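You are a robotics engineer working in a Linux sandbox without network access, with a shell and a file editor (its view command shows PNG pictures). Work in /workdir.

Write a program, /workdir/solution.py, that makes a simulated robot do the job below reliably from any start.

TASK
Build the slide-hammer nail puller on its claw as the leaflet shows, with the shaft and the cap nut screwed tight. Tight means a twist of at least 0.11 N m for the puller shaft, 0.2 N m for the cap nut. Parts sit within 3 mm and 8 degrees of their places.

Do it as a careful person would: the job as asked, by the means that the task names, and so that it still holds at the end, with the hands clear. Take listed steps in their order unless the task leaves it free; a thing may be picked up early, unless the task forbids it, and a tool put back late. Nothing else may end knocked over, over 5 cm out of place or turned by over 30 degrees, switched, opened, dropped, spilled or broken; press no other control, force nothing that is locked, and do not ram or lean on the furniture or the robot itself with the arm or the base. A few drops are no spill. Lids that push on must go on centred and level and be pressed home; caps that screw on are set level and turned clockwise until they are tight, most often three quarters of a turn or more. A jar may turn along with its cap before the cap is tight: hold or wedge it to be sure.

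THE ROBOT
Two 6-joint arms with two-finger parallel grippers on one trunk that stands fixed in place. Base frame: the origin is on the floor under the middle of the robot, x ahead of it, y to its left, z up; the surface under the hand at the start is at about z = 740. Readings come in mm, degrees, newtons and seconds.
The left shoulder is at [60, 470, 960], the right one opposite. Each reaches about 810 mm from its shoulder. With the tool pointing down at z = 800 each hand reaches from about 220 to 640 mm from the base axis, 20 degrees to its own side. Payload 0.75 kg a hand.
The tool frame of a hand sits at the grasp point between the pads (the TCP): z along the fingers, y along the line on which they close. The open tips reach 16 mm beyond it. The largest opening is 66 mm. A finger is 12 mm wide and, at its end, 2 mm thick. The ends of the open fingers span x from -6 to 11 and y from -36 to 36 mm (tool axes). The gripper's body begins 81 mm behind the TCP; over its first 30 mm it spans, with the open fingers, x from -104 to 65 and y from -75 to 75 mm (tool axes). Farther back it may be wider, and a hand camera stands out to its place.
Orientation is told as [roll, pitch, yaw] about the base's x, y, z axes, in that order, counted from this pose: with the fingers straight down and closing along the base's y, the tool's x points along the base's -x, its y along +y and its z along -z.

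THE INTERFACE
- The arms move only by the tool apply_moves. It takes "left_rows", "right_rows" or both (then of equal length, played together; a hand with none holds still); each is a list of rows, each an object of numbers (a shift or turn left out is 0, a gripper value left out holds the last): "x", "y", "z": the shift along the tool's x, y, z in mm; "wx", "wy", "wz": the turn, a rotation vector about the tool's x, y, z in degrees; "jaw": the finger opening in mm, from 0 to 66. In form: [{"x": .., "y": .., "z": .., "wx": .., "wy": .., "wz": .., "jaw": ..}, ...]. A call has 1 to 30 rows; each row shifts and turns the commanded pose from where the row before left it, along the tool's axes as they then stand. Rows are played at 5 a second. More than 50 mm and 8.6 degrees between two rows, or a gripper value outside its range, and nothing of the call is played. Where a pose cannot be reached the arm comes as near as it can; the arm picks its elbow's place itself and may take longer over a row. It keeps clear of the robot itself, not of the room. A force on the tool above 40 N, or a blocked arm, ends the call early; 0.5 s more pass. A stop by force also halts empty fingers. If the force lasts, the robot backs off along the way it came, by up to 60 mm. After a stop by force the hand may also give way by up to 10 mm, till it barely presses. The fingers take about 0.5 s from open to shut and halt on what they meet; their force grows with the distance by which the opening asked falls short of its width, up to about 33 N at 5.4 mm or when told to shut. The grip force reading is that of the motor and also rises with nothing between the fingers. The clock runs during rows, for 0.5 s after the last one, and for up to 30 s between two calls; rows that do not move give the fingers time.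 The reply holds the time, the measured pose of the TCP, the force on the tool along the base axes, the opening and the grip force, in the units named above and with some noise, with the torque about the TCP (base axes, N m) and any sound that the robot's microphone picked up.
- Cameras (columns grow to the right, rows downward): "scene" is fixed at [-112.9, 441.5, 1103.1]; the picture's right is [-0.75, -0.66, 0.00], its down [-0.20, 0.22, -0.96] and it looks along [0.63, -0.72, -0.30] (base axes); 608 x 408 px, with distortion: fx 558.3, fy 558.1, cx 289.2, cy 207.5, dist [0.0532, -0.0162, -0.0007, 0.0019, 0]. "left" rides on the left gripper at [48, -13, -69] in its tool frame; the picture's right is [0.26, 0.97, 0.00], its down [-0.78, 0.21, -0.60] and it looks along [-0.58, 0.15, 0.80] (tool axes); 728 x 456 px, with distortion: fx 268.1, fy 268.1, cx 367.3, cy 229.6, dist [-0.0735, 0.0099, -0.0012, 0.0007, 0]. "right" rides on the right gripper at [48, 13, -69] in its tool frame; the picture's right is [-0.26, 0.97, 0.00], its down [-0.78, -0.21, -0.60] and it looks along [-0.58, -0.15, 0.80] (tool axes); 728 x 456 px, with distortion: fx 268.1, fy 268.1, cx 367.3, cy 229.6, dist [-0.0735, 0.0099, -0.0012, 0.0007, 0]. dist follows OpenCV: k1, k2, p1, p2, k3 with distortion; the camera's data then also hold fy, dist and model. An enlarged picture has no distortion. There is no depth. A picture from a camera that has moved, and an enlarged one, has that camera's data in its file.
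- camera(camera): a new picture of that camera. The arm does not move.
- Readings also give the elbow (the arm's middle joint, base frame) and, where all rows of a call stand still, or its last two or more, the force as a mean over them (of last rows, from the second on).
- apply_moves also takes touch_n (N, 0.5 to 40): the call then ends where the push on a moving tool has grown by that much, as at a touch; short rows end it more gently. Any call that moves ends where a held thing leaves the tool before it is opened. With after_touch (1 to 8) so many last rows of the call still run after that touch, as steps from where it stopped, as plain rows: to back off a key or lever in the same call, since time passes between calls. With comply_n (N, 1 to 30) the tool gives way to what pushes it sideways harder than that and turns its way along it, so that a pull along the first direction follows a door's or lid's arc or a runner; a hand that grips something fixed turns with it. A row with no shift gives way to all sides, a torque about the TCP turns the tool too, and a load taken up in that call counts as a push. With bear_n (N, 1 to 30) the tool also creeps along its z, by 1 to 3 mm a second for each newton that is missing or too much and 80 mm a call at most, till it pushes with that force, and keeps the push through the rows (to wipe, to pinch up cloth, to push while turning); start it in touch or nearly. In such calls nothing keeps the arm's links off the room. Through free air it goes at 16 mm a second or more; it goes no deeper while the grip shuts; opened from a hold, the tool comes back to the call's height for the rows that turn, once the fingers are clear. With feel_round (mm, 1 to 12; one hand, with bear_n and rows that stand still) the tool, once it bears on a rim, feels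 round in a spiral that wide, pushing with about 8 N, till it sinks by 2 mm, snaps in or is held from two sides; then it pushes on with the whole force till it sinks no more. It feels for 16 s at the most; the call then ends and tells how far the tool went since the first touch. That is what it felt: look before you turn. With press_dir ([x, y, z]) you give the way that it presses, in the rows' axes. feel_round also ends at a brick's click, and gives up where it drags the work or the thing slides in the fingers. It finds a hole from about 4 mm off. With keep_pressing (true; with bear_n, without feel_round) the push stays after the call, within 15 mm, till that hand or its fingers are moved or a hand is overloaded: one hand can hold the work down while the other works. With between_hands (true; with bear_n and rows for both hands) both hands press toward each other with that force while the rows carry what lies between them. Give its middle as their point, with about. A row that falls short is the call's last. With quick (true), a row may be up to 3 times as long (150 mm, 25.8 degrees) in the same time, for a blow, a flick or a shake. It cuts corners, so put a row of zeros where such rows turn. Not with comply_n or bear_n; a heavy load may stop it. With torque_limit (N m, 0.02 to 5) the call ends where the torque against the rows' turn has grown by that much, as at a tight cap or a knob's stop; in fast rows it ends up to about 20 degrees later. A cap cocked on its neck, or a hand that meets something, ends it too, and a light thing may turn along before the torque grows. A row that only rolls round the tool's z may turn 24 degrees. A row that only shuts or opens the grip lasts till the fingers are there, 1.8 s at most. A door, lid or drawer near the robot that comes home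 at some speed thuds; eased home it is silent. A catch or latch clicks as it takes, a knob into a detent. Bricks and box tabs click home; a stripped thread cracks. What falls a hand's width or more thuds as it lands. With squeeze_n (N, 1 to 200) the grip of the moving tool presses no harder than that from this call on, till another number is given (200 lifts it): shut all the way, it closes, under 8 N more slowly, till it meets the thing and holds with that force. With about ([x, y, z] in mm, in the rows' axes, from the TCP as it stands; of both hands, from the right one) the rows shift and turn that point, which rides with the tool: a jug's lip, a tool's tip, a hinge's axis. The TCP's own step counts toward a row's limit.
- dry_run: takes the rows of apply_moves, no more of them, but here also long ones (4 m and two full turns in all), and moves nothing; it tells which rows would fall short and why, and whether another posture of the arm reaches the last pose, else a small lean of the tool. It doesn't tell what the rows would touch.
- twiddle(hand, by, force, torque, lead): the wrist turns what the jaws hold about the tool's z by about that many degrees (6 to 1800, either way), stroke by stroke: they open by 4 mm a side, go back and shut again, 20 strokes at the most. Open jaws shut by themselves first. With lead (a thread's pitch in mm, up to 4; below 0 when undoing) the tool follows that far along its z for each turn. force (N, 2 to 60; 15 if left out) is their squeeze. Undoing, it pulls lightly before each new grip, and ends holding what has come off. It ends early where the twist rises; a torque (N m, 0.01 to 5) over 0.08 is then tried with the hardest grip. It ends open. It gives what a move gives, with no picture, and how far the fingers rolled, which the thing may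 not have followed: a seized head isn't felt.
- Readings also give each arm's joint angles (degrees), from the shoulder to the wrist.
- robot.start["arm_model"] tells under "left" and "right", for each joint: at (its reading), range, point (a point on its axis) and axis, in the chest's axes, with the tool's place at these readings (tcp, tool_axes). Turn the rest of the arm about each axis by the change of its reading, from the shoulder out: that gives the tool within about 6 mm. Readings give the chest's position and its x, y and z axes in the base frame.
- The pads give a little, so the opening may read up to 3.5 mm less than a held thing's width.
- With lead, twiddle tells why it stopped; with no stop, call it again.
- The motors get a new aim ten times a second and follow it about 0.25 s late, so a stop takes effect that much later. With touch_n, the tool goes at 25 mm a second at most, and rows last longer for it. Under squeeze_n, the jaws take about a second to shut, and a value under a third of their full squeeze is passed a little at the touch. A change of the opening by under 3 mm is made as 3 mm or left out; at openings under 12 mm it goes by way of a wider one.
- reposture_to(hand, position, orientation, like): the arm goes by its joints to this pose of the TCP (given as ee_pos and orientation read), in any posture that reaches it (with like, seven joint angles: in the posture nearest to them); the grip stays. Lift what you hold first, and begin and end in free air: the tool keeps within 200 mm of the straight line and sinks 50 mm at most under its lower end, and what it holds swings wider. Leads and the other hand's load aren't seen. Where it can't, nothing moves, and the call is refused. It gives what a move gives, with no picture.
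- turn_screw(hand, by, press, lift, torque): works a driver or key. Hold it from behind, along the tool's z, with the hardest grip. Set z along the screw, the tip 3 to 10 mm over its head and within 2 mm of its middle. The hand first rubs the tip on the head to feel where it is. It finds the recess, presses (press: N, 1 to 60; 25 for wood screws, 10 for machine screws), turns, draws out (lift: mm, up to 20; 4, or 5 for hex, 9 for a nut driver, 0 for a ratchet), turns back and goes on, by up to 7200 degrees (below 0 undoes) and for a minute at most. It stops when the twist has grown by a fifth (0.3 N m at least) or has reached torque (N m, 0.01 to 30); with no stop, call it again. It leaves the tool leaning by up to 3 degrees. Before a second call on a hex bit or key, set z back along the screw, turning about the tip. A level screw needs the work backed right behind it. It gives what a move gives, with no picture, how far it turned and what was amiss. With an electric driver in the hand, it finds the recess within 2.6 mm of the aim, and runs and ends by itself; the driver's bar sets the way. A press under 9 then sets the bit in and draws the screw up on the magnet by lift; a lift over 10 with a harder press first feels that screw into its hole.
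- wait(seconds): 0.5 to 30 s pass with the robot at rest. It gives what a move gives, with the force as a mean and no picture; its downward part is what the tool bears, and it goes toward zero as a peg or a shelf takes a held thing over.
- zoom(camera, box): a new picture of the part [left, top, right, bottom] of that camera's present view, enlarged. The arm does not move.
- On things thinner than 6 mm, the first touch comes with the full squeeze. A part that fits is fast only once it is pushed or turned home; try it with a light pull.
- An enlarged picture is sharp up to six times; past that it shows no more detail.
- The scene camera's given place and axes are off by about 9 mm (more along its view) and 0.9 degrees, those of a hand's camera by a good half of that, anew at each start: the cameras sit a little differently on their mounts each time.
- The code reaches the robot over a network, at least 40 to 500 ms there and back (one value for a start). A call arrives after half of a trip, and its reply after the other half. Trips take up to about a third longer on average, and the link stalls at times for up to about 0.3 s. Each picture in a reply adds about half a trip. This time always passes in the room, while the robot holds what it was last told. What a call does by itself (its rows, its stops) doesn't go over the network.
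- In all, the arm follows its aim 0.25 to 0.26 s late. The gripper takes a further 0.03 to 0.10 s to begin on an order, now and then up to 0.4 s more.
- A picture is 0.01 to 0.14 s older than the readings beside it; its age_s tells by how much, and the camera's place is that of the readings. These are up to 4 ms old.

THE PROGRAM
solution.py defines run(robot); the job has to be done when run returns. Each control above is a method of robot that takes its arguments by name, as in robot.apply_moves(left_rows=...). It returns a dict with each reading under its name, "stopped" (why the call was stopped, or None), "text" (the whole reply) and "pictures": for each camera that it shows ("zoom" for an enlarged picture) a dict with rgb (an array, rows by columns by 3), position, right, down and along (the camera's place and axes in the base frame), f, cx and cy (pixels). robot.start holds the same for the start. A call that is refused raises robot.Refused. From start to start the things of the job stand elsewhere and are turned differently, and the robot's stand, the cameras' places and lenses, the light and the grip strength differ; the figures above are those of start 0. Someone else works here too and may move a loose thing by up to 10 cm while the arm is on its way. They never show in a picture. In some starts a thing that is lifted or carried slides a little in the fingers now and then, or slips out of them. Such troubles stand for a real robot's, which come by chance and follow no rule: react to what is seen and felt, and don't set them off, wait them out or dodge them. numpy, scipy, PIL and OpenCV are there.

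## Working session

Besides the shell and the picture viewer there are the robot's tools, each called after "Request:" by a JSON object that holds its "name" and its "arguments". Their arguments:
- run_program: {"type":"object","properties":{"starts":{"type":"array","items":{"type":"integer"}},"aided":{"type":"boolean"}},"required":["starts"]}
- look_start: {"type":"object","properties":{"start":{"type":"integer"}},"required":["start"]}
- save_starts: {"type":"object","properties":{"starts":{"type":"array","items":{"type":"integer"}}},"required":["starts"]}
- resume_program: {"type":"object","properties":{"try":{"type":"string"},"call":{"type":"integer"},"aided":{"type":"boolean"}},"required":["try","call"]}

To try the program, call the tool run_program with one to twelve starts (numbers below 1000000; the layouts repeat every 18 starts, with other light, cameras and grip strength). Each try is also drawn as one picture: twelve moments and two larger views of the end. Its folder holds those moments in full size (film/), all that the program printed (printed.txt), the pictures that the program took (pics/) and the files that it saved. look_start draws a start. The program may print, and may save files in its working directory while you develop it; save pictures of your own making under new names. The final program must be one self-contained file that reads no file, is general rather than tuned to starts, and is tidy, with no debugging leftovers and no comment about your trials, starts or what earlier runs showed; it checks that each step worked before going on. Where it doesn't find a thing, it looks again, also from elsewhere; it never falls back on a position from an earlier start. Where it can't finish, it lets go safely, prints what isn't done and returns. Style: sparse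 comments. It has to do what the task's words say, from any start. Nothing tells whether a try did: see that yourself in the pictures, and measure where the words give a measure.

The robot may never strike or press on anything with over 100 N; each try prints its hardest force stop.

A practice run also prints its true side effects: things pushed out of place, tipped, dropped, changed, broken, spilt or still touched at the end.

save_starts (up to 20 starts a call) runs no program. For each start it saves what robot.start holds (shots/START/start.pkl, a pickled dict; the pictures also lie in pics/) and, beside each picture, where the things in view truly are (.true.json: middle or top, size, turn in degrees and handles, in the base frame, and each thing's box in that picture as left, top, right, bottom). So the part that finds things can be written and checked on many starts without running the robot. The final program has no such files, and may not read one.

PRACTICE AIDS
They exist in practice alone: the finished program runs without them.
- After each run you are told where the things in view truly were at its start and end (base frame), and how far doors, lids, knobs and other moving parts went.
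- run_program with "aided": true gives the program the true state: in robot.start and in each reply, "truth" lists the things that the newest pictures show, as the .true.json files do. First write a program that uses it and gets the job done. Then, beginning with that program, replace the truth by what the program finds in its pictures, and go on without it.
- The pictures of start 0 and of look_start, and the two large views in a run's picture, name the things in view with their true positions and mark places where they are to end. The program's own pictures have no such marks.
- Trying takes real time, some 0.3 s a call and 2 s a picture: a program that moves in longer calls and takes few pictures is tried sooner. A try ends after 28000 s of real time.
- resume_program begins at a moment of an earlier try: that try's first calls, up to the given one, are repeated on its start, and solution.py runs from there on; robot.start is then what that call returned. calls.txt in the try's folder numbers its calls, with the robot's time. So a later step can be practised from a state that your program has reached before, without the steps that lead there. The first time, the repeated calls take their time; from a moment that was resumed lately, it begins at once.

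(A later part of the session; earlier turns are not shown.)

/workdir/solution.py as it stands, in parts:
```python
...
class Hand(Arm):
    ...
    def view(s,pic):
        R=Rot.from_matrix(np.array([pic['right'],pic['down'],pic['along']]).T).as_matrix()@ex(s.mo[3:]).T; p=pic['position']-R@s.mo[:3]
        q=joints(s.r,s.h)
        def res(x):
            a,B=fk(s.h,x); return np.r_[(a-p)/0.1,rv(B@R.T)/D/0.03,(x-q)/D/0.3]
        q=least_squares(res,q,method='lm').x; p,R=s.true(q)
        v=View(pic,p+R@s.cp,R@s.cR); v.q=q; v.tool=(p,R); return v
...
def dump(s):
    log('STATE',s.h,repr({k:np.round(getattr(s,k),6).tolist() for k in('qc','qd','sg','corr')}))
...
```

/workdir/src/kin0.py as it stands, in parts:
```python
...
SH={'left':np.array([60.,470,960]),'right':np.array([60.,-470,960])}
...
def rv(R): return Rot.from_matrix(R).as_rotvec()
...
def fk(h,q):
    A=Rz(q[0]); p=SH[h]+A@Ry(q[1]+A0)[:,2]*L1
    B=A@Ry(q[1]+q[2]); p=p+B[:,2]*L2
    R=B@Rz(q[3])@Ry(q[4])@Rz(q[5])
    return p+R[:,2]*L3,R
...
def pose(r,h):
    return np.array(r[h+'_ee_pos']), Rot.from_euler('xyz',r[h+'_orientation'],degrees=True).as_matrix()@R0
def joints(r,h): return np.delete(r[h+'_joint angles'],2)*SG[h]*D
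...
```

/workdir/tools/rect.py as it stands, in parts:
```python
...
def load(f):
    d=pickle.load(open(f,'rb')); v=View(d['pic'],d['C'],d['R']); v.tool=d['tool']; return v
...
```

```bash
cd /workdir
cat src/e_cal.py; python - <<'E'
import pickle,sys; sys.path.insert(0,'src')
from kin0 import *
for k in range(18):
    s=pickle.load(open(f'shots/{k}/start.pkl','rb')); o=[k,s['chest position']]
    for h in ('left','right'):
        p,R=pose(s,h); c=s['pictures'][h]; Rc=np.array([c['right'],c['down'],c['along']]).T
        o+=[p.round(),(R.T@(c['position']-p)).round(),(R.T@Rc)[:,2].round(2),round(c['f']),c['rgb'].shape[:2]]
        if h=='right': o+=[s['arm_model'][h]['point'][1]]
    print(*o)
print(c['position'],c['right'],list(s))
E
```

```text
def run(robot):
    rng=np.random.default_rng(1)
    arms={h:Arm(robot,h) for h in SH}
    park={'left':[250,450,1050],'right':[250,-450,1080]}
    data=[]
    for h in SH:
        a=arms[h]; a.go(a.p+[0,0,max(0,1030-a.p[2])],a.R); a.go(park[h],tool(radial(h,park[h]),0)); a.show('park')
    for h in SH:
        a=arms[h]; S=[]
        while len(S)<30:
            p=np.array([rng.uniform(300,540),rng.uniform(-260,120),rng.uniform(860,1030)])
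            tilt=rng.uniform(0,55); R=tool(radial(h,p)*rng.uniform(0.3,1.1)+rng.uniform(-15,15),tilt,rng.uniform(-50,50))
            q=ik(h,p,R)
            if q is None or q[2]<30*D or abs(q[4])<12*D or q[4]<0: continue
            c=p+R@[48,0,-69]; al=R@[-.58,0,.8]
            if al[2]>-0.25 or al[0]<0: continue
            if p[1]<-200 and p[2]<950: continue
            S.append((p,R,q))
        cur=ik(h,a.p,a.R)
        while S:
            i=int(np.argmin([np.abs(s[2]-cur).sum() for s in S])); p,R,cur=S.pop(i)
            P=a.jline(p,R); a.play(P+[P[-1]]*3); a.show(h)
            r=robot.camera(camera=h)
            data.append(dict(h=h,r=slim(a.r),cmd=(a.p,a.R),pic=r['pictures'][h]))
        a.go(a.p+[0,0,max(0,1000-a.p[2])],a.R); a.play(a.jline(park[h],tool(radial(h,park[h]),0)))
    pickle.dump(data,open('cal.pkl','wb'))
0 [-0.1, 0.1, 960.1] [352.   9. 955.] [ 48. -12. -68.] [-0.58  0.15  0.8 ] 268 (456, 728) [ 302. -357. 1005.] [ 48.  13. -68.] [-0.58 -0.15  0.8 ] 268 (456, 728) [60.0, -470.0, 0.0]
1 [-0.0, 0.1, 960.0] [350.  46. 955.] [ 47. -13. -69.] [-0.58  0.15  0.8 ] 268 (456, 728) [ 358. -215. 1063.] [ 48.  13. -69.] [-0.58 -0.15  0.8 ] 268 (456, 728) [60.0, -470.0, 0.0]
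2 [0.2, -0.1, 960.0] [ 345.   76. 1003.] [ 48. -12. -69.] [-0.58  0.15  0.8 ] 268 (456, 728) [ 353. -292. 1080.] [ 48.  13. -69.] [-0.58 -0.15  0.8 ] 268 (456, 728) [60.0, -470.0, 0.0]
3 [0.1, 0.0, 960.2] [ 288.  -15. 1033.] [ 47. -14. -69.] [-0.58  0.15  0.8 ] 268 (456, 728) [ 327. -372. 1043.] [ 47.  12. -69.] [-0.58 -0.15  0.8 ] 268 (456, 728) [60.0, -470.0, 0.0]
4 [-0.1, -0.2, 960.0] [ 287.   34. 1040.] [ 47. -12. -69.] [-0.58  0.15  0.8 ] 268 (456, 728) [ 353. -224.  986.] [ 48.  13. -69.] [-0.58 -0.15  0.8 ] 268 (456, 728) [60.0, -470.0, 0.0]
5 [0.0, 0.2, 960.0] [350.  43. 955.] [ 49. -12. -69.] [-0.58  0.15  0.8 ] 268 (456, 728) [ 351. -227.  996.] [ 48.  13. -69.] [-0.58 -0.15  0.8 ] 268 (456, 728) [60.0, -470.0, 0.0]
6 [0.1, 0.1, 960.1] [ 345.   75. 1016.] [ 49. -12. -69.] [-0.58  0.15  0.8 ] 268 (456, 728) [ 417. -342. 1024.] [ 48.  13. -69.] [-0.58 -0.15  0.8 ] 268 (456, 728) [60.0, -470.0, 0.0]
7 [0.1, 0.0, 960.2] [ 289.   23. 1047.] [ 48. -12. -68.] [-0.58  0.15  0.8 ] 268 (456, 728) [ 370. -272. 1020.] [ 48.  13. -69.] [-0.58 -0.15  0.8 ] 268 (456, 728) [60.0, -470.0, 0.0]
8 [0.1, -0.1, 960.1] [352.  15. 955.] [ 47. -14. -69.] [-0.58  0.16  0.8 ] 268 (456, 728) [ 424. -321. 1018.] [ 48.  12. -69.] [-0.58 -0.15  0.8 ] 268 (456, 728) [60.0, -470.0, 0.0]
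9 [-0.1, 0.1, 960.0] [352.  -8. 954.] [ 49. -13. -69.] [-0.58  0.15  0.8 ] 268 (456, 728) [ 348. -364. 1048.] [ 48.  13. -69.] [-0.58 -0.15  0.8 ] 268 (456, 728) [60.0, -470.0, 0.0]
10 [-0.1, 0.1, 959.9] [ 349.   51. 1009.] [ 47. -12. -69.] [-0.58  0.15  0.8 ] 268 (456, 728) [ 445. -322. 1028.] [ 48.  13. -69.] [-0.58 -0.15  0.8 ] 268 (456, 728) [60.0, -470.0, 0.0]
11 [-0.1, -0.1, 960.1] [342.  87. 998.] [ 48. -14. -69.] [-0.58  0.15  0.8 ] 268 (456, 728) [ 428. -394. 1074.] [ 48.  13. -69.] [-0.58 -0.15  0.8 ] 268 (456, 728) [60.0, -470.0, 0.0]
12 [0.0, 0.2, 960.1] [ 346.   68. 1028.] [ 49. -12. -69.] [-0.58  0.15  0.8 ] 268 (456, 728) [ 381. -350. 1020.] [ 48.  13. -69.] [-0.58 -0.15  0.8 ] 268 (456, 728) [60.0, -470.0, 0.0]
13 [-0.0, -0.2, 959.9] [352.  18. 988.] [ 47. -13. -69.] [-0.58  0.15  0.8 ] 268 (456, 728) [ 351. -226. 1062.] [ 48.  13. -69.] [-0.58 -0.15  0.8 ] 268 (456, 728) [60.0, -470.0, 0.0]
14 [-0.1, 0.1, 960.0] [345.  76. 986.] [ 49. -12. -69.] [-0.58  0.15  0.8 ] 268 (456, 728) [ 348. -231.  980.] [ 48.  13. -69.] [-0.58 -0.15  0.8 ] 268 (456, 728) [60.0, -470.0, 0.0]
15 [-0.0, -0.2, 960.1] [ 261.  127. 1086.] [ 49. -13. -69.] [-0.58  0.15  0.8 ] 268 (456, 728) [ 330. -127. 1027.] [ 48.  13. -69.] [-0.58 -0.15  0.8 ] 268 (456, 728) [60.0, -470.0, 0.0]
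16 [-0.0, -0.0, 960.2] [ 279.   79. 1047.] [ 47. -12. -69.] [-0.58  0.15  0.8 ] 268 (456, 728) [ 335. -251. 1071.] [ 48.  13. -69.] [-0.58 -0.15  0.8 ] 268 (456, 728) [60.0, -470.0, 0.0]
17 [0.1, -0.1, 960.2] [348.  60. 990.] [ 47. -14. -68.] [-0.58  0.15  0.8 ] 268 (456, 728) [ 376. -267. 1063.] [ 48.  13. -69.] [-0.58 -0.15  0.8 ] 268 (456, 728) [60.0, -470.0, 0.0]
[ 329.7 -253.6 1132.4] [ 0.25  0.97 -0.02] ['stopped', 'text', 'time', 'left_ee_pos', 'left_orientation', 'left_wrist_force', 'left_wrist_torque', 'left_opening', 'left_grasp_force', 'left_joint angles', 'left_elbow', 'right_ee_pos', 'right_orientation', 'right_wrist_force', 'right_wrist_torque', 'right_opening', 'right_grasp_force', 'right_joint angles', 'right_elbow', 'chest position', 'chest axes', 'pictures', 'arm_model']
```

```bash
cd /workdir; python - <<'E'
import pickle,sys; sys.path.insert(0,'src')
from kin0 import *
np.set_printoptions(precision=3)
data=pickle.load(open('runs/004_start4/cal.pkl','rb'))
for h in SH:
    A=[];B=[];E=[]
    for d in data:
        if d['h']!=h: continue
        p,R=pose(d['r'],h); c=d['pic']; Rc=np.array([c['right'],c['down'],c['along']]).T
        A.append(R.T@(c['position']-p)); B.append(rv(R.T@Rc)/D); a,M=fk(h,joints(d['r'],h)); E.append(np.r_[a-p,rv(M@R.T)/D])
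    print(h,np.mean(A,0),np.std(A,0),np.mean(B,0),np.std(B,0),'\n fk-read',np.mean(E,0),np.std(E,0))
    s=pickle.load(open('shots/4/start.pkl','rb')); p,R=pose(s,h); c=s['pictures'][h]; Rc=np.array([c['right'],c['down'],c['along']]).T
    print(' start',R.T@(c['position']-p),rv(R.T@Rc)/D)
print(list(c['right']),list(c['position']),list(c))
print([ (k,round(pickle.load(open(f'shots/{k}/start.pkl','rb'))['pictures']['left']['f'],1)) for k in range(18)])
E
cat tools/fitk.py | head -60
```

```text
left [ 47.559 -11.921 -68.732] [0.422 0.243 0.188] [-31.255 -24.003  72.414] [0.04  0.063 0.029] 
 fk-read [ 0.149 -0.197 -0.235  0.048  0.021 -0.034] [0.29  0.24  0.399 0.051 0.042 0.046]
 start [ 46.947 -12.287 -68.709] [-31.183 -24.04   72.337]
right [ 48.057  12.617 -68.698] [0.122 0.216 0.154] [-25.735 -33.424 100.734] [0.067 0.05  0.04 ] 
 fk-read [ 0.151  0.288 -0.153 -0.03   0.014  0.038] [0.293 0.27  0.474 0.051 0.061 0.056]
 start [ 47.836  12.903 -68.844] [-25.788 -33.459 100.755]
[np.float64(0.252), np.float64(0.9675), np.float64(-0.0172)] [np.float64(305.8), np.float64(-209.8), np.float64(1055.3)] ['position', 'right', 'down', 'along', 'f', 'cx', 'cy', 'fy', 'dist', 'model', 'age_s', 'rgb']
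[(0, 268.1), (1, 268.1), (2, 268.1), (3, 268.1), (4, 268.1), (5, 268.1), (6, 268.1), (7, 268.1), (8, 268.1), (9, 268.1), (10, 268.1), (11, 268.1), (12, 268.1), (13, 268.1), (14, 268.1), (15, 268.1), (16, 268.1), (17, 268.1)]
import sys,pickle,cv2; sys.path.insert(0,'src')
from kin0 import *
from scipy.optimize import least_squares
data,X,obs,n=pickle.load(open(sys.argv[1],'rb'))
pi=obs[:,1].astype(int); good=np.bincount(pi,n>1)==0
X=X[good&(np.bincount(pi)>=4)]
# table plane
best=None;rng=np.random.default_rng(0); Z=X[(abs(X[:,2]-740)<40)&(X[:,0]<600)]
for k in range(2000):
    a,b,c=Z[rng.choice(len(Z),3,False)];nn=np.cross(b-a,c-a);nn/=np.linalg.norm(nn);m=abs((Z-a)@nn)<1
    if best is None or m.sum()>best.sum(): best=m
P=Z[best];cen=P.mean(0);nn=np.linalg.svd(P-cen)[2][2];nn*=np.sign(nn[2]);print('plane',len(P),len(Z),cen,nn/D)
MO={}
for d in data:
    h=d['h'];p,R=pose(d['r'],h)
    MO.setdefault(h,[]).append(np.r_[R.T@(d['C']-p),rv(R.T@d['Rc'])])
for h in MO: print(h,np.mean(MO[h],0),np.std(MO[h],0)*[1,1,1,57,57,57]); MO[h]=np.mean(MO[h],0)
for d in data:
    h=d['h'];R=d['Rc']@ex(MO[h][3:]).T;p=d['C']-R@MO[h][:3];d['q']=ik(h,p,R); d['p']=p;d['R']=R
    d['qc']=ik(h,*d['cmd'])
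def grav(q):
    A=Rz(0);e=Ry(q[1]+A0)[:,2]*L1;B=Ry(q[1]+q[2]);w=e+B[:,2]*L2;R=B@Rz(q[3])@Ry(q[4])@Rz(q[5])
    ms=[(0.8,e*0.7,1),(0.75,e+B[:,2]*L2*.6,2),(0.75,w+R[:,2]*85,5)]
    ax=[None,(np.zeros(3),A[:,1]),(e,A[:,1]),(w,B[:,2]),(w,(B@Rz(q[3]))[:,1]),(w,R[:,2])]
    t=np.zeros(6)
    for j in range(1,6):
        for m,c,l in ms:
            if l>=j: t[j]+=np.cross(c-ax[j][0],[0,0,-9.81e-3*m])@ax[j][1]
    return t
for d in data: d['g']=grav(d['q'])
def run(terms,show=True):
    names=[('sim',7)]+[(h+t,k) for h in SH for t,k in terms]
    def unpack(x):
        o={};i=0
        for nme,k in names: o[nme]=x[i:i+k];i+=k
        return o
    def res(x,full=False):
        o=unpack(x);s=o['sim'];Rs=ex(s[3:6]*D);f=lambda c:cen+Rs@(c-cen)*(1+s[6]/100)+s[:3];out=[]
        for d in data:
            h=d['h'];q=d['q'].copy();g=lambda t,k=6:o.get(h+t,np.zeros(k))
            q+=(g('off')+g('grav')*d['g']+g('scale')*d['q']+g('back')*np.tanh(d['g']/0.05)+g('fric')*(d['qc']-d['q'])/D+g('sin')*np.sin(d['q'])+g('cos')*np.cos(d['q']))*D
            p,R=fk(h,q); b=g('base'); p=SH[h]+ex(b[3:]*D)@(p-SH[h])+b[:3];R=ex(b[3:]*D)@R
            m=g('cam');C=p+R@(MO[h][:3]+m[:3]);Rc=R@ex(m[3:]*D)@ex(MO[h][3:])
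            out.append(np.r_[f(d['Ct'])-C,rv(Rs@d['Rt']@Rc.T)/D])
        out=np.array(out)
        if full: return out
        return np.r_[(out*[1,1,1,4,4,4]).ravel(),x[7:]*0.05,(f(cen)[2]-740)*10,(Rs@nn)[:2]/D*30]
    r=least_squares(res,np.zeros(sum(k for _,k in names)))
    out=res(r.x,True);print([t for t,_ in terms],'rms',out[:30].std(0),out[30:].std(0))
    if show:
        for k,v in unpack(r.x).items(): print('   ',k,v)
    return out
if __name__=='__main__':
  o=run([]); print(o.mean(0),o[::6])
  run([('cam',6)])
  run([('cam',6),('off',6)])
  run([('cam',6),('off',6),('grav',6)])
  for t in ('scale','back','fric','base'): run([('cam',6),('off',6),('grav',6),(t,6)])
```

```bash
mkdir -p /workdir/p; cd /workdir; cat > p/1kin.py <<'E'
"""Builds the slide-hammer nail puller on its claw. Lengths are in mm, in the base frame."""
import itertools

import cv2
import numpy as np
from scipy import ndimage, sparse
from scipy.optimize import least_squares, linear_sum_assignment
from scipy.sparse.csgraph import connected_components
from scipy.spatial.transform import Rotation

DEG = np.pi / 180
UP = np.array([0., 0., 1.])
TABLE = 740.
UPPER_ARM, FOREARM, HAND, CRANK = np.hypot(300, 60), 300., 199.7, np.arctan2(60, 300)
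norm = np.linalg.norm


class Trouble(Exception):
    """A step did not work out."""


# ---------------------------------------------------------------- geometry

def rot(axis, angle):
    angle = np.asarray(angle, float)
    i, j = (axis + 1) % 3, (axis + 2) % 3
    R = np.zeros(angle.shape + (3, 3))
    R[..., axis, axis] = 1
    R[..., i, i] = R[..., j, j] = np.cos(angle)
    R[..., j, i] = np.sin(angle)
    R[..., i, j] = -np.sin(angle)
    return R


def turn(vector):
    return Rotation.from_rotvec(vector).as_matrix()


def rotvec(R):
    return Rotation.from_matrix(R).as_rotvec()


def inv(R):
    return np.swapaxes(R, -1, -2)


def unit(v):
    return v / np.maximum(norm(v, axis=-1, keepdims=True), 1e-12)


def wrap(angle):
    return (angle + np.pi) % (2 * np.pi) - np.pi


def heading(v):
    return np.arctan2(v[1], v[0]) / DEG


def tool(azimuth, tilt, roll=0):
    """Tool axes with the fingers leaning from straight down by tilt toward azimuth."""
    return rot(2, azimuth * DEG) @ rot(1, (180 - tilt) * DEG) @ rot(2, roll * DEG)


def chain(q):
    """TCP, tool axes, wrist and elbow, counted from the shoulder."""
    q = np.moveaxis(q, -1, 0)
    swing = rot(2, q[0])
    elbow = (swing @ rot(1, q[1] + CRANK))[..., 2] * UPPER_ARM
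    fore = swing @ rot(1, q[1] + q[2])
    wrist = elbow + fore[..., 2] * FOREARM
    R = fore @ rot(2, q[3]) @ rot(1, q[4]) @ rot(2, q[5])
    return wrist + R[..., 2] * HAND, R, wrist, elbow


def unchain(p, R, bend):
    """Joint angles with the wrist bent to the given side; NaN where out of reach."""
    w = p - R[..., 2] * HAND
    d = norm(w, axis=-1)
    d = np.where((d > 150) & (d < UPPER_ARM + FOREARM - 4), d, np.nan)
    q0 = np.arctan2(w[..., 1], w[..., 0])
    chord = np.arctan2(np.hypot(w[..., 0], w[..., 1]), w[..., 2])
    q1 = chord - np.arccos((UPPER_ARM ** 2 + d * d - FOREARM ** 2) / (2 * UPPER_ARM * d)) - CRANK
    pitch = chord + np.arccos((FOREARM ** 2 + d * d - UPPER_ARM ** 2) / (2 * FOREARM * d))
    M = inv(rot(2, q0) @ rot(1, pitch)) @ R
    q3 = np.arctan2(bend * M[..., 1, 2], bend * M[..., 0, 2])
    q4 = bend * np.arccos(np.clip(M[..., 2, 2], -1, 1))
    q5 = np.arctan2(bend * M[..., 2, 1], -bend * M[..., 2, 0])
    return np.stack([q0, q1, pitch - q1, q3, q4, q5], -1)
E
cat > /tmp/design.py <<'E'
exec(open('/workdir/p/1kin.py').read())
np.set_printoptions(precision=2,suppress=True,linewidth=160)
rng=np.random.default_rng(0); SH=np.array([60,-470,960.]); cp=np.array([48,13,-69.]); cR=turn(np.array([-25.7,-33.4,100.7])*DEG)
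def pose(q,th,cam=True):
    p,R=chain(q+th[:6]*DEG)[:2]; B=turn(th[9:12]*DEG); p=SH+th[6:9]+p@B.T; R=B@R
    if cam: p=p+R@(cp+th[12:15]); R=R@turn(th[15:18]*DEG)@cR
    S=turn(th[21:24]*DEG); c=np.array([450,-80,740.])
    return c+(p-c)@S.T*(1+th[24]/100)+th[18:21],S@R
def jac(Q,cam):
    p0,R0=pose(Q,np.zeros(25),cam); J=[]
    for k in range(25):
        t=np.zeros(25);t[k]=1e-3;p,R=pose(Q,t,cam);J.append(np.c_[p-p0,rotvec(R@inv(R0))/DEG]/1e-3)
    return np.stack(J,-1)
def ikk(p,R):
    for b in(1,-1):
        q=unchain(p-SH,R,b)
        if np.all(np.isfinite(q)) and abs(q[3])<(125 if b>0 else 56)*DEG and abs(q[5])<165*DEG and 12*DEG<abs(q[4])<110*DEG and q[1]<68*DEG and q[2]>22*DEG: return q
C=[];Q=[]
while len(C)<4000:
    c=np.array([rng.integers(26,52)*10,rng.integers(-36,6)*10,rng.integers(95,108)*10,rng.integers(-8,12)*10,rng.integers(-2,8)*10,rng.integers(-9,10)*10])
    R=tool(*c[3:]); q=ikk(c[:3].astype(float),R)
    if q is None: continue
    al=(R@cR)[:,2]; cam=c[:3]+R@cp
    low=min((c[:3]+R@np.array(v))[2] for v in[(0,36,16),(0,-36,16),(70,30,-85),(70,-30,-85),(0,75,-74),(0,-75,-74),(-100,0,-95)])
    if low<945 or al[2]>-0.3: continue
    d=unit(np.array([620,-60,790.])-cam)
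    if d@al<np.cos(22*DEG): continue
    C.append(c);Q.append(q)
C=np.array(C);Q=np.array(Q); J=jac(Q,True)/np.array([.3,.3,.3,.06,.06,.06])[:,None]; I=np.einsum('nik,nil->nkl',J,J)
T=[]
while len(T)<200:
    p=np.array([rng.uniform(300,620),rng.uniform(-330,80),rng.choice([755,755,1010,915])]); R=tool(heading(p-SH)+rng.uniform(-45,45),rng.choice([20,48,48,75])); q=ikk(p,R)
    if q is not None: T.append(q)
JT=jac(np.array(T),False); W=np.einsum('nik,nil->kl',JT[:,:3],JT[:,:3])/200+9*np.einsum('nik,nil->kl',JT[:,3:],JT[:,3:])/200
P0=np.diag(1/np.r_[1,1,1,2.5,2.5,2.5,1.5,1.5,1.5,.3,.3,.3,4,4,8,.7,.7,.7,[50]*3,[5]*3,5]**2)
cost=lambda A:np.sqrt(np.einsum('kl,...lk->...',W,np.linalg.inv(A)))
for n in (8,10,12):
    S=list(rng.choice(4000,n)); c0=cost(P0+I[S].sum(0))
    for it in range(4):
        for i in range(n):
            A=P0+I[S].sum(0)-I[S[i]]; S[i]=int(np.argmin(cost(A+I)))
    print(n,c0,cost(P0+I[S].sum(0)))
    if n==10:
        for s in S: print(C[s],(Q[s]/DEG).round())
E
python /tmp/design.py
```

```text
8 2.1951087520838923 2.041115292969953
10 2.1769466860951288 2.032001000175073
[ 270 -320  990   90   70   80] [-10. -12. 146.  69.  83. -54.]
[ 510 -350 1060  100   70   90] [ -8.  28.  75.  66. 102. -19.]
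[ 260 -350 1020  -20   40  -70] [ 64. -32. 136. -41.  76.  25.]
[ 500 -310 1000   50   40  -80] [  10.    4.  106.   37.   44. -141.]
[ 280   30 1050   50   70   90] [  74.    8.  108. -100.   23. -161.]
[410 -10 980 -30  40 -70] [ 66.  55.  25. -41. 101.  18.]
[ 270   50 1000    0   40   60] [ 81.  36.  56. -40.  82. 145.]
[300 -90 990  20  70  80] [  79.    6.  124.  -94.   54. -154.]
[ 500 -150  970   70    0  -30] [ 36.  42.  43.   0.  95. -64.]
[ 510 -120  990  -70  -20  -40] [31. 46. 34. 20. 96. 64.]
12 2.0827526691832934 2.0264213518233274
```

```bash
cd /workdir; sed -i 's/P0=np.diag(1\/np.r_\[1,1,1,2.5,2.5,2.5/P0=np.diag(1\/np.r_[1,1,1,2.5,2.5,.01/; s/4,4,8,.7,.7,.7/4,4,8,.7,.7,2.5/' /tmp/design.py; sed -i 's/    if d@al<np.cos(22\*DEG): continue/    if d@al<np.cos(20*DEG) or (R@cR)[2,1]<0.25: continue/' /tmp/design.py; python /tmp/design.py
```

```text
8 0.7861835549222627 0.42286742563956314
10 0.7328141286512168 0.37685093514737045
[ 260 -100 1000  -10   50  -90] [ 83.  12. 100. -51.  78.  19.]
[ 270 -310  990   80   60   70] [ -3. -24. 148.  67.  69. -48.]
[ 310   10 1060   40   60   70] [ 72.   8.  99. -61.  32. 144.]
[ 320 -340 1030  -20   50  -90] [ 57. -24. 133. -54.  68.   8.]
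[ 500 -320  980  110   50   60] [  1.  30.  75.  46.  94. -54.]
[ 510 -120  990  -70  -20  -40] [31. 46. 34. 20. 96. 64.]
[ 500 -310 1000   50   40  -80] [  10.    4.  106.   37.   44. -141.]
[ 270   50 1000    0   40   60] [ 81.  36.  56. -40.  82. 145.]
[ 420 -350 1040  110   60   70] [ -6.  15.  93.  53. 102. -49.]
[410 -10 980 -30  40 -70] [ 66.  55.  25. -41. 101.  18.]
12 0.795563583888134 0.34393820354551197
```

```bash
cd /workdir; python - <<'E'
s=open('/tmp/design.py').read()
s=s[:s.index('for n in (8,10,12)')].replace('rng.integers(-9,10)*10','rng.integers(-6,7)*10')
s+='''
F=np.array([[270,-300,990,0,-10,0],[280,-60,980,30,-10,0],[400,-80,990,10,10,0],[420,-300,990,0,5,0],[510,-140,990,30,20,0]])
QF=np.array([ikk(c[:3].astype(float),tool(*c[3:])) for c in F]); JF=jac(QF,True)/np.array([.3,.3,.3,.06,.06,.06])[:,None]; P1=P0+np.einsum('nik,nil->kl',JF,JF)
S=list(rng.choice(4000,6))
for it in range(5):
    for i in range(6):
        A=P1+I[S].sum(0)-I[S[i]]; S[i]=int(np.argmin(cost(A+I)))
print(cost(P1+I[S].sum(0)))
CC=np.r_[F,C[S]];QQ=np.r_[QF,Q[S]]; home=ikk(np.array([280,-470,1080.]),tool(0,0)); print(home/DEG)
QQ=np.r_[QQ,[home]]; d=(abs(QQ[:,None]-QQ)*[2,2,2,1,1,1]).max(2); best=None
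for t in range(300):
    o=list(rng.permutation(11)); L=lambda o:d[[11]+o,o+[11]].sum(); imp=True
    while imp:
        imp=False
        for i in range(11):
            for j in range(i+2,12):
                n=o[:i]+o[i:j][::-1]+o[j:]
                if L(n)<L(o)-1e-9: o=n;imp=True
    if best is None or L(o)<L(best): best=o
print(L(best)/DEG/8*.2)
pts=np.array([(0,36,16),(0,-36,16),(70,30,-85),(70,-30,-85),(0,75,-74),(0,-75,-74),(-100,0,-95)])
for a,b in zip([11]+best,best+[11]):
    p,R=chain(QQ[a]+np.linspace(0,1,30)[:,None]*(QQ[b]-QQ[a]))[:2]; X=(p+SH)[:,None]+pts@inv(R)
    print(tuple(CC[b].tolist()) if b<11 else 'home',(QQ[b]/DEG).round(),X[...,2].min().round(),X[...,0].max().round(),X[...,0].min().round())
'''
exec(s)
E
```

```text
0.4294425305273906
[  0.   -26.28 111.66   0.    94.62   0.  ]
20.72527351695958
(260, -350, 1010, 60, 50, 60) [ -6. -44. 149.  52.  62. -27.] 976.0 380.0 159.0
(500, -310, 1000, 50, 40, -60) [  10.    4.  106.   37.   44. -121.] 968.0 536.0 159.0
(500, -340, 1020, 100, 50, 60) [ -3.  23.  79.  48.  92. -47.] 968.0 592.0 409.0
(510, -140, 990, 30, 20, 0) [37. 27. 67. -3. 66.  8.] 951.0 598.0 413.0
(280, -60, 980, 30, -10, 0) [60. 28. 65.  5. 95. 30.] 960.0 563.0 218.0
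(400, -80, 990, 10, 10, 0) [51. 27. 65. -7. 80. 42.] 964.0 481.0 218.0
(290, -20, 990, 10, 50, 60) [ 79.  18.  93. -55.  61. 154.] 956.0 481.0 179.0
(290, -20, 990, 10, 50, 60) [ 79.  18.  93. -55.  61. 154.] 956.0 319.0 179.0
(420, -300, 990, 0, 5, 0) [26.  6. 97. -2. 73. 27.] 956.0 511.0 179.0
(270, -300, 990, 0, -10, 0) [ 35. -10. 115.   6.  83.  34.] 974.0 511.0 216.0
(270, -310, 1030, 20, 40, -60) [ 52. -41. 139. -27.  50. -16.] 974.0 385.0 166.0
home [  0. -26. 112.   0.  95.   0.] 998.0 380.0 166.0
```

```bash
cd /workdir; cat > p/2view.py <<'E'


class View:
    """A picture together with the place and axes of its camera."""

    def __init__(self, picture):
        self.rgb = picture['rgb']
        self.size = np.array(self.rgb.shape[1::-1])
        self.focal = np.array([picture['f'], picture.get('fy', picture['f'])])
        self.centre = np.array([picture['cx'], picture['cy']])
        self.dist = np.array(picture.get('dist', [0.] * 5), float)
        self.p = np.array(picture['position'], float)
        self.R = turn(rotvec(np.array([picture[k] for k in ('right', 'down', 'along')]).T))
        self.tone = cv2.GaussianBlur(16 * np.sqrt(self.rgb.astype(np.float32) + 4), (0, 0), 0.7)

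    def project(self, X):
        Y = (np.asarray(X, float) - self.p) @ self.R
        n = Y[..., :2] / np.maximum(Y[..., 2:], 1e-3)
        if self.dist.any():
            x, y, k = n[..., 0], n[..., 1], self.dist
            r = np.minimum(x * x + y * y, 6)
            g = 1 + r * (k[0] + r * (k[1] + r * k[4]))
            n = np.stack([x * g + 2 * k[2] * x * y + k[3] * (r + 2 * x * x),
                          y * g + 2 * k[3] * x * y + k[2] * (r + 2 * y * y)], -1)
        return np.clip(n * self.focal + self.centre, -1e4, 1e4)

    def undistort(self, uv):
        K = np.array([[self.focal[0], 0, self.centre[0]], [0, self.focal[1], self.centre[1]], [0, 0, 1]])
        uv = np.array(uv, float).reshape(-1, 1, 2)
        return cv2.undistortPointsIter(uv, K, self.dist, None, None, (3, 30, 1e-9))[:, 0]

    def inside(self, uv, margin=3):
        return np.all((uv > margin) & (uv < self.size - 1 - margin), -1)

    def sample(self, uv, image=None):
        image = self.tone if image is None else image
        flat = uv.reshape(-1, 2).astype(np.float32)
        rows = np.resize(flat, (len(flat) // 1024 + 1, 1024, 2))
        out = cv2.remap(image, rows, None, cv2.INTER_LINEAR, borderMode=cv2.BORDER_REPLICATE)
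        return out.reshape((-1,) + image.shape[2:])[:len(flat)].reshape(uv.shape[:-1] + image.shape[2:])
E
cat > p/3arm.py <<'E'


# ---------------------------------------------------------------- arms

class Arm:
    """One arm. Poses are true ones: the readings corrected by the calibrated errors."""

    def __init__(self, robot, name):
        self.robot, self.name, self.reply = robot, name, robot.start
        self.side = 1 if name == 'left' else -1
        self.sign = np.array([-1., 1, 1, -1, 1, -1]) if name == 'left' else np.ones(6)
        model = robot.start['arm_model'][name]
        self.shoulder = np.round(robot.start['chest position']) + model['point'][1]
        self.limits = np.sort(np.delete(model['range'], 2, 0) * self.sign[:, None], 1) * DEG
        self.lens = View(robot.start['pictures'][name])
        self.mounts = []
        self.note_mount(self.lens)
        self.errors = np.zeros(18)  # joint zeros; shift and turn of the shoulder; of the camera
        self.jaw, self.load = 66., None
        self.resync()

    def get(self, what):
        return np.array(self.reply[f'{self.name}_{what}'], float)

    def read_pose(self):
        R = Rotation.from_euler('xyz', self.get('orientation'), degrees=True).as_matrix()
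        return self.get('ee_pos'), R @ np.diag([-1., 1, -1])

    def joints(self, pose=None):
        """Joint angles, refined by the finer reading of the pose."""
        p, R = pose or self.read_pose()
        rough = np.delete(self.get('joint angles'), 2) * self.sign * DEG

        def misfit(q):
            a, A = chain(q)[:2]
            return np.r_[(a + self.shoulder - p) / 0.1, rotvec(A @ R.T) / (0.05 * DEG), (q - rough) / (0.2 * DEG)]
        return least_squares(misfit, rough, method='lm').x

    def resync(self):
        self.sent = self.read_pose()
        self.q = self.joints()
        self.goal, self.sense, self.bias = self.q.copy(), np.zeros(6), np.zeros(6)

    def links(self, q, errors=None):
        errors = self.errors if errors is None else errors
        p, R, wrist, elbow = chain(q + errors[:6] * DEG)
        base, B = self.shoulder + errors[6:9], turn(errors[9:12] * DEG)
        return base + p @ B.T, B @ R, base + wrist @ B.T, base + elbow @ B.T

    def pose(self):
        return self.links(self.q)[:2]

    def aimed(self):
        return self.links(self.goal)[:2]

    def solve(self, p, R, bend=1):
        B = turn(self.errors[9:12] * DEG)
        return unchain((p - self.shoulder - self.errors[6:9]) @ B, B.T @ R, bend) - self.errors[:6] * DEG

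    def usable(self, q):
        """Inside the joint ranges, and neither elbow nor wrist near to straight."""
        inside = np.all((q > self.limits[:, 0] + 4 * DEG) & (q < self.limits[:, 1] - 4 * DEG), -1)
        return inside & (abs(q[..., 4]) > 11 * DEG) & (q[..., 2] > 30 * DEG)

    def note_mount(self, view):
        p, R = self.read_pose()
        self.mounts.append(np.r_[(view.p - p) @ R, rotvec(R.T @ view.R)])
        self.mount = np.median(self.mounts, 0)

    def camera_on(self, p, R, errors=None):
        errors = self.errors if errors is None else errors
        return p + R @ (self.mount[:3] + errors[12:15]), R @ turn(errors[15:] * DEG) @ turn(self.mount[3:])

    def camera(self, q, errors=None):
        return self.camera_on(*self.links(q, errors)[:2], errors)

    def adopt(self, view):
        """Gives a fresh picture its joint angles and its true camera pose."""
        R = view.R @ turn(self.mount[3:]).T
        view.arm, view.q = self, self.joints((view.p - R @ self.mount[:3], R))
        view.p, view.R = self.camera(view.q)
        return view

    def picture(self):
        return self.adopt(View(self.robot.camera(camera=self.name)['pictures'][self.name]))

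    def zoom(self, point, reach):
        """An enlarged picture of all within reach of the point."""
        self.lens.p, self.lens.R = self.camera(self.q)
        uv = self.lens.project(point + reach * np.r_[np.eye(3), -np.eye(3)])
        half = np.maximum(np.ptp(uv, axis=0) / 2, 20)
        half = min(max(half / self.lens.size), 0.45) * self.lens.size
        middle = np.clip(self.lens.project(point), half + 1, self.lens.size - half - 1)
        box = [int(v) for v in np.r_[middle - half, middle + half]]
        self.q = (view := self.adopt(View(self.robot.zoom(camera=self.name, box=box)['pictures']['zoom']))).q
        return view

    def lag(self, q, sense):
        """How far the command has to lead each joint against its weight and friction."""
        elbow = np.sin(q[1] + CRANK) * UPPER_ARM
        wrist = elbow + np.sin(q[1] + q[2]) * FOREARM
        weight = 9.81e-3 * (0.86 * elbow + 1.2 * wrist + 64 * np.sin(q[1] + q[2] + q[4]))
        high = np.array([.13, 1.05 - .1 * weight, .38, .35, 0, .25])
        low = np.array([-.13, .78 - .25 * weight, -.38, -.05, -.35, -.4])
        return ((high + low) / 2 + sense * (high - low) / 2) * DEG

    def follow(self, path, jaw=None, hold=1, **options):
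        """Plays a path of joint angles. Returns why it was stopped, if it was."""
        commands = []
        for q in path:
            self.sense = np.clip(self.sense + (q - self.goal) / (0.08 * DEG), -1, 1)
            self.goal = q
            commands.append(q + self.lag(q, self.sense) + self.bias)
        rows = []
        for q in commands + commands[-1:] * hold:
            p, R = chain(q)[:2]
            p = p + self.shoulder
            a, A = self.sent
            step = np.r_[(p - a) @ A, rotvec(A.T @ R) / DEG]
            parts = int(max(norm(step[:3]) / 49, norm(step[3:]) / 8.5)) + 1
            for k in range(parts):
                shift = step[:3] @ turn(step[3:] * DEG * k / parts)
                rows.append(dict(zip(('x', 'y', 'z', 'wx', 'wy', 'wz'), (np.r_[shift, step[3:]] / parts).tolist())))
            self.sent = p, R
        if jaw is not None:
            self.jaw = rows[0]['jaw'] = float(jaw)
        for i in range(0, len(rows), 30):
            self.reply = self.robot.apply_moves(**{self.name + '_rows': rows[i:i + 30]}, **options)
            if self.reply['stopped']:
                say(self.name, 'arm', self.reply['stopped'])
                self.resync()
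                return self.reply['stopped']
        self.q = self.joints()
        MOVES.append((self.name, self.reply['time'], commands[-1], self.goal, self.q, self.sense.copy(), self.get('wrist_force'), self.get('wrist_torque'), self.get('opening')))  #dbg
        return None

    def spaced(self, corners, mm=40, degrees=7.5):
        """A joint path through the corners, in rows that start and end gently."""
        fine = np.concatenate([np.linspace(a, b, 40) for a, b in zip([self.goal] + corners, corners)])
        p, R = chain(fine)[:2]
        cost = np.maximum(norm(np.diff(p, axis=0), axis=1) / mm, norm(rotvec(inv(R[:-1]) @ R[1:]), axis=1) / (degrees * DEG))
        along = np.r_[0, np.cumsum(np.maximum(cost, abs(np.diff(fine, axis=0)).max(1) / (12 * DEG)) + 1e-9)]
        n = int(along[-1]) + 2
        speed = np.minimum(np.minimum(np.arange(n) + 1, n - np.arange(n)), 2)
        marks = np.cumsum(speed) / speed.sum() * along[-1]
        return np.stack([np.interp(marks, along, column) for column in fine.T], 1)


def say(*words):
    print(*words)
E
cat > p/dev.py <<'E'


import pickle
np.set_printoptions(precision=2, suppress=True, linewidth=220)
MOVES = []
def say(*words):
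    with open('log.txt', 'a') as f: print(*words, file=f)
def keep(name, x):
    with open(name + '.pkl', 'wb') as f: pickle.dump(x, f)
E
cat > src/s1.py <<'E'

SURVEY = [(260, 350, 1010, 60, 50, 60), (500, 310, 1000, 50, 40, -60), (500, 340, 1020, 100, 50, 60), (510, 140, 990, 30, 20, 0),
          (410, 30, 990, -30, 40, -60), (280, 60, 980, 30, -10, 0), (400, 80, 990, 10, 10, 0), (290, 20, 990, 10, 50, 60),
          (420, 300, 990, 0, 5, 0), (270, 300, 990, 0, -10, 0), (270, 310, 1030, 20, 40, -60)]
def run(robot):
    arms=[Arm(robot,h) for h in('left','right')]; out=[]
    home=np.array([0,-26,112,0,95,0])*DEG
    for a in arms: a.follow(a.spaced([home]))
    for a in arms:
        for x,y,z,az,tilt,roll in SURVEY:
            q=a.solve(np.array([x,y*a.side,z]),tool(-az*a.side,tilt,-roll*a.side))
            a.follow(a.spaced([q]),hold=2)
            pic=robot.camera(camera=a.name)['pictures'][a.name]; out.append((a.name,{k:v for k,v in a.reply.items() if k!='pictures'},pic))
        a.follow(a.spaced([home]))
    keep('survey',(robot.start,out))
    a=arms[1]; rng=np.random.default_rng(int(robot.start['left_ee_pos'][2]*10))
    for k in range(6):
        p=np.array([rng.uniform(400,540),rng.uniform(-160,0),1010.]); R=tool(heading(p-a.shoulder)+rng.choice([-25,25]),48)
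        a.bias*=0; a.follow(a.spaced([a.solve(p+[0,0,40],R)])[:],hold=0); Q=a.solve(p+np.linspace(30,0,4)[:,None]*UP,R); a.follow(Q); q=Q[-1]; s0=np.sign(Q[-1]-Q[-2]); E=[]
        for i in range(5):
            e=q-a.q; E.append((p-a.pose()[0]).round(1))
            if i==4: break
            if k%2:
                a.bias+=0.8*e; a.follow([q-s0*.6*DEG]*2+[q-s0*.3*DEG,q],hold=1)
            else:
                new=np.where(abs(e)>np.array([.04,.05,.06,.2,.15,.3])*DEG,np.sign(e),0); a.bias+=np.where(new==a.sense,e*.9,0); a.sense=np.where(new!=0,new,a.sense*.5); a.follow([q])
        say('AB'[k%2],*E)
    keep('moves',MOVES)
E
cat > tools/b.sh <<'E'
cat p/[0-9]*.py p/dev.py "$@" > solution.py; python -m pyflakes solution.py 2>/dev/null | grep -v unused; python -m py_compile solution.py; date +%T
E
sh tools/b.sh src/s1.py; python - <<'E'
import pickle
exec(open('/workdir/solution.py').read())
class Rb: start=pickle.load(open('/workdir/shots/3/start.pkl','rb'))
for h in('left','right'):
    a=Arm(Rb,h); print(a.q/DEG,a.limits.T/DEG, a.solve(*a.pose())/DEG)
    for x,y,z,az,tilt,roll in SURVEY:
        q=a.solve(np.array([x,y*a.side,z]),tool(-az*a.side,tilt,-roll*a.side)); P=a.spaced([q]); a.goal=q; print((q/DEG).round(),len(P),a.usable(q))
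E
```

```text
06:34:50
[-64.79  49.38  16.44  -0.03 115.54 -64.49] [[-175. -104.    2. -175. -105. -175.]
 [ 175.   70.  178.  175.  126.  175.]] [-64.79    nan    nan    nan    nan    nan]
[  6. -44. 149. -52.  62.  27.] 13 True
[-10.   4. 106. -37.  44. 121.] 17 True
[  3.  23.  79. -48.  92.  47.] 14 True
[-37.  27.  67.   3.  66.  -8.] 9 True
[-65.  46.  40.  40.  96. -31.] 6 True
[-60.  28.  65.  -5.  95. -30.] 8 True
[-51.  27.  65.   7.  80. -42.] 5 True
[ -79.   18.   93.   55.   61. -154.] 12 True
[-26.   6.  97.   2.  73. -27.] 12 True
[-35. -10. 115.  -6.  83. -34.] 5 True
[-52. -41. 139.  27.  50.  16.] 14 True
[ 20.   -13.48 107.96   0.09  86.35  19.88] [[-175. -104.    2. -175. -105. -175.]
 [ 175.   70.  178.  175.  126.  175.]] [ 20.   -13.48 107.96   0.09  86.35  19.88]
[ -6. -44. 149.  52.  62. -27.] 9 True
[  10.    4.  106.   37.   44. -121.] 17 True
[ -3.  23.  79.  48.  92. -47.] 14 True
[37. 27. 67. -3. 66.  8.] 9 True
[ 65.  46.  40. -40.  96.  31.] 6 True
[60. 28. 65.  5. 95. 30.] 8 True
[51. 27. 65. -7. 80. 42.] 5 True
[ 79.  18.  93. -55.  61. 154.] 12 True
[26.  6. 97. -2. 73. 27.] 12 True
[ 35. -10. 115.   6.  83.  34.] 5 True
[ 52. -41. 139. -27.  50. -16.] 14 True
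```

Request:
{"name": "run_program", "arguments": {"starts": [0,3,15]}}

```text
start 0: the program ran to its end; ended at 141 s after 84 calls; force stops 0; side effects: none; picture: runs/013_start0/film.png
truly, at the start (base frame, mm): anvil ring middle [377.0, -218.0, 744.0], turned -48.0 degrees; rubber buffer middle [576.0, -166.0, 745.0], turned 172.0 degrees; sliding weight middle [591.0, -274.0, 769.0], turned -4.0 degrees; stop collar middle [591.0, -56.0, 746.0], turned -120.0 degrees; brass ferrule middle [364.0, -285.0, 744.0], turned -63.0 degrees; leather grip middle [341.0, 50.0, 749.0], turned -34.0 degrees; white spacer middle [429.0, -294.0, 744.0], turned 81.0 degrees; leather grip middle [487.0, -355.0, 749.0], turned -12.0 degrees; brass ferrule middle [489.0, -289.0, 744.0], turned 21.0 degrees; puller shaft middle [286.0, -161.0, 760.0], turned 180.0 degrees; cap nut middle [343.0, -17.0, 750.0], turned 81.0 degrees; tote end middle [410.0, -477.0, 827.0], turned -90.0 degrees; puller claw middle [450.0, -131.0, 765.0], turned -90.0 degrees; wax middle [315.0, 175.0, 749.0], turned -78.0 degrees; pins middle [405.0, 175.0, 749.0], turned -95.0 degrees; tote end middle [410.0, -519.0, 827.0], turned -90.0 degrees
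truly, at the end (base frame, mm): anvil ring middle [377.0, -218.0, 744.0], turned -48.0 degrees; rubber buffer middle [576.0, -166.0, 745.0], turned 172.0 degrees; sliding weight middle [591.0, -274.0, 769.0], turned -4.0 degrees; stop collar middle [591.0, -56.0, 746.0], turned -120.0 degrees; brass ferrule middle [364.0, -285.0, 744.0], turned -63.0 degrees; leather grip middle [341.0, 50.0, 749.0], turned -34.0 degrees; white spacer middle [429.0, -294.0, 744.0], turned 81.0 degrees; leather grip middle [487.0, -355.0, 749.0], turned -12.0 degrees; brass ferrule middle [489.0, -289.0, 744.0], turned 21.0 degrees; puller shaft middle [286.0, -161.0, 760.0], turned 180.0 degrees; cap nut middle [343.0, -17.0, 750.0], turned 81.0 degrees; puller claw middle [450.0, -131.0, 765.0], turned -90.0 degrees; nail puller leaflet middle [745.0, -100.0, 873.0], turned -90.0 degrees; blue card box middle [419.0, 380.0, 741.0], turned -90.0 degrees; pins middle [405.0, 175.0, 749.0], turned -95.0 degrees; brads middle [495.0, 170.0, 749.0], turned -81.0 degrees
truly, parts that move: blue card box left front ear turns from 90 (shut) to 0 (open) degrees: -0 at the start, -0 to -0 on the way, -0 at the end; blue card box inner wall turns from 90 (shut) to 0 (open) degrees: 0 at the start, 0 to 0 on the way, 0 at the end; blue card box wall top turns from 90 (shut) to 0 (open) degrees: -0 at the start, -0 to -0 on the way, -0 at the end; blue card box front wall turns from 90 (shut) to 0 (open) degrees: -0 at the start, -0 to -0 on the way, -0 at the end; blue card box right front ear turns from 90 (shut) to 0 (open) degrees: -0 at the start, -0 to -0 on the way, -0 at the end; blue card box right back ear turns from 90 (shut) to 0 (open) degrees: 0 at the start, 0 to 0 on the way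, 0 at the end; blue card box back wall turns from 90 (shut) to 0 (open) degrees: -0 at the start, -0 to -0 on the way, -0 at the end; blue card box right side turns from 90 (shut) to 0 (open) degrees: 0 at the start, 0 to 0 on the way, 0 at the end

start 3: the program ran to its end; ended at 141 s after 84 calls; force stops 0; side effects: none; picture: runs/013_start3/film.png
truly, at the start (base frame, mm): anvil ring middle [348.0, -203.0, 744.0], turned -141.0 degrees; rubber buffer middle [415.0, -226.0, 745.0], turned -145.0 degrees; sliding weight middle [552.0, -125.0, 769.0], turned 16.0 degrees; stop collar middle [295.0, 152.0, 746.0], turned -28.0 degrees; brass ferrule middle [493.0, -229.0, 744.0], turned 82.0 degrees; leather grip middle [466.0, 18.0, 749.0], turned -124.0 degrees; white spacer middle [322.0, -263.0, 744.0], turned 14.0 degrees; leather grip middle [437.0, -290.0, 749.0], turned 112.0 degrees; brass ferrule middle [491.0, -281.0, 744.0], turned 82.0 degrees; puller shaft middle [286.0, -111.0, 760.0], turned 180.0 degrees; cap nut middle [284.0, 42.0, 750.0], turned 44.0 degrees; tote end middle [410.0, -427.0, 827.0], turned -90.0 degrees; tote end middle [410.0, -469.0, 827.0], turned -90.0 degrees; cross divider middle [410.0, -511.0, 770.0], turned -90.0 degrees; puller claw middle [450.0, -81.0, 765.0], turned -90.0 degrees; cross divider middle [410.0, -553.0, 770.0], turned -90.0 degrees
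truly, at the end (base frame, mm): anvil ring middle [348.0, -203.0, 744.0], turned -141.0 degrees; rubber buffer middle [415.0, -226.0, 745.0], turned -145.0 degrees; sliding weight middle [552.0, -125.0, 769.0], turned 16.0 degrees; stop collar middle [295.0, 152.0, 746.0], turned -28.0 degrees; brass ferrule middle [493.0, -229.0, 744.0], turned 82.0 degrees; leather grip middle [466.0, 18.0, 749.0], turned -124.0 degrees; white spacer middle [322.0, -263.0, 744.0], turned 14.0 degrees; leather grip middle [437.0, -290.0, 749.0], turned 112.0 degrees; brass ferrule middle [491.0, -281.0, 744.0], turned 82.0 degrees; puller shaft middle [286.0, -111.0, 760.0], turned 180.0 degrees; puller claw middle [450.0, -81.0, 765.0], turned -90.0 degrees; blue card box inner wall middle [272.0, 430.0, 741.0], turned to 0.0 degrees (shut 90.0, open 0.0); blue card box wall top middle [299.0, 430.0, 741.0], turned to -0.0 degrees (shut 90.0, open 0.0); blue card box front wall middle [326.0, 430.0, 741.0], turned to -0.0 degrees (shut 90.0, open 0.0); blue card box left front ear middle [324.0, 541.0, 741.0], turned to -0.0 degrees (shut 90.0, open 0.0); blue card box middle [419.0, 430.0, 741.0], turned -90.0 degrees
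truly, parts that move: blue card box inner wall turns from 90 (shut) to 0 (open) degrees: 0 at the start, 0 to 0 on the way, 0 at the end; blue card box wall top turns from 90 (shut) to 0 (open) degrees: -0 at the start, -0 to -0 on the way, -0 at the end; blue card box right front ear turns from 90 (shut) to 0 (open) degrees: -0 at the start, -0 to -0 on the way, -0 at the end; blue card box front wall turns from 90 (shut) to 0 (open) degrees: -0 at the start, -0 to -0 on the way, -0 at the end; blue card box right back ear turns from 90 (shut) to 0 (open) degrees: 0 at the start, 0 to 0 on the way, 0 at the end; blue card box right side turns from 90 (shut) to 0 (open) degrees: 0 at the start, 0 to 0 on the way, 0 at the end; blue card box right lid wing turns from 90 (shut) to 0 (open) degrees: 0 at the start, 0 to 0 on the way, 0 at the end; blue card box back wall turns from 90 (shut) to 0 (open) degrees: -0 at the start, -0 to -0 on the way, -0 at the end

start 15: the program ran to its end; ended at 144 s after 84 calls; force stops 0; side effects: none; picture: runs/013_start15/film.png
truly, at the start (base frame, mm): anvil ring middle [439.0, 15.0, 744.0], turned -80.0 degrees; rubber buffer middle [499.0, -99.0, 745.0], turned 156.0 degrees; sliding weight middle [642.0, 89.0, 769.0], turned -8.0 degrees; stop collar middle [356.0, 204.0, 746.0], turned -68.0 degrees; brass ferrule middle [441.0, -133.0, 744.0], turned -146.0 degrees; leather grip middle [569.0, 188.0, 749.0], turned -88.0 degrees; white spacer middle [438.0, 68.0, 744.0], turned 55.0 degrees; leather grip middle [505.0, 107.0, 749.0], turned 35.0 degrees; brass ferrule middle [569.0, -192.0, 744.0], turned -61.0 degrees; puller shaft middle [386.0, -11.0, 760.0], turned 180.0 degrees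; cap nut middle [478.0, 171.0, 750.0], turned 87.0 degrees; tote end middle [510.0, -327.0, 827.0], turned -90.0 degrees; puller claw middle [550.0, 19.0, 765.0], turned -90.0 degrees; tote end middle [510.0, -369.0, 827.0], turned -90.0 degrees; wax middle [415.0, 325.0, 749.0], turned -78.0 degrees; cross divider middle [510.0, -411.0, 770.0], turned -90.0 degrees
truly, at the end (base frame, mm): anvil ring middle [439.0, 15.0, 744.0], turned -80.0 degrees; rubber buffer middle [499.0, -99.0, 745.0], turned 156.0 degrees; sliding weight middle [642.0, 89.0, 769.0], turned -8.0 degrees; stop collar middle [356.0, 204.0, 746.0], turned -68.0 degrees; brass ferrule middle [441.0, -133.0, 744.0], turned -146.0 degrees; leather grip middle [569.0, 188.0, 749.0], turned -88.0 degrees; white spacer middle [438.0, 68.0, 744.0], turned 55.0 degrees; leather grip middle [505.0, 107.0, 749.0], turned 35.0 degrees; brass ferrule middle [569.0, -192.0, 744.0], turned -61.0 degrees; puller shaft middle [386.0, -11.0, 760.0], turned 180.0 degrees; cap nut middle [478.0, 171.0, 750.0], turned 87.0 degrees; tote end middle [510.0, -327.0, 827.0], turned -90.0 degrees; tote end middle [510.0, -369.0, 827.0], turned -90.0 degrees; puller claw middle [550.0, 19.0, 765.0], turned -90.0 degrees; blue card box inner wall middle [372.0, 530.0, 741.0], turned to 0.0 degrees (shut 90.0, open 0.0); blue card box wall top middle [399.0, 530.0, 741.0], turned to -0.0 degrees (shut 90.0, open 0.0)
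truly, parts that move: blue card box inner wall turns from 90 (shut) to 0 (open) degrees: 0 at the start, 0 to 0 on the way, 0 at the end; blue card box wall top turns from 90 (shut) to 0 (open) degrees: -0 at the start, -0 to -0 on the way, -0 at the end; blue card box right front ear turns from 90 (shut) to 0 (open) degrees: -0 at the start, -0 to -0 on the way, -0 at the end; blue card box front wall turns from 90 (shut) to 0 (open) degrees: -0 at the start, -0 to -0 on the way, -0 at the end; blue card box right side turns from 90 (shut) to 0 (open) degrees: 0 at the start, 0 to 0 on the way, 0 at the end
```

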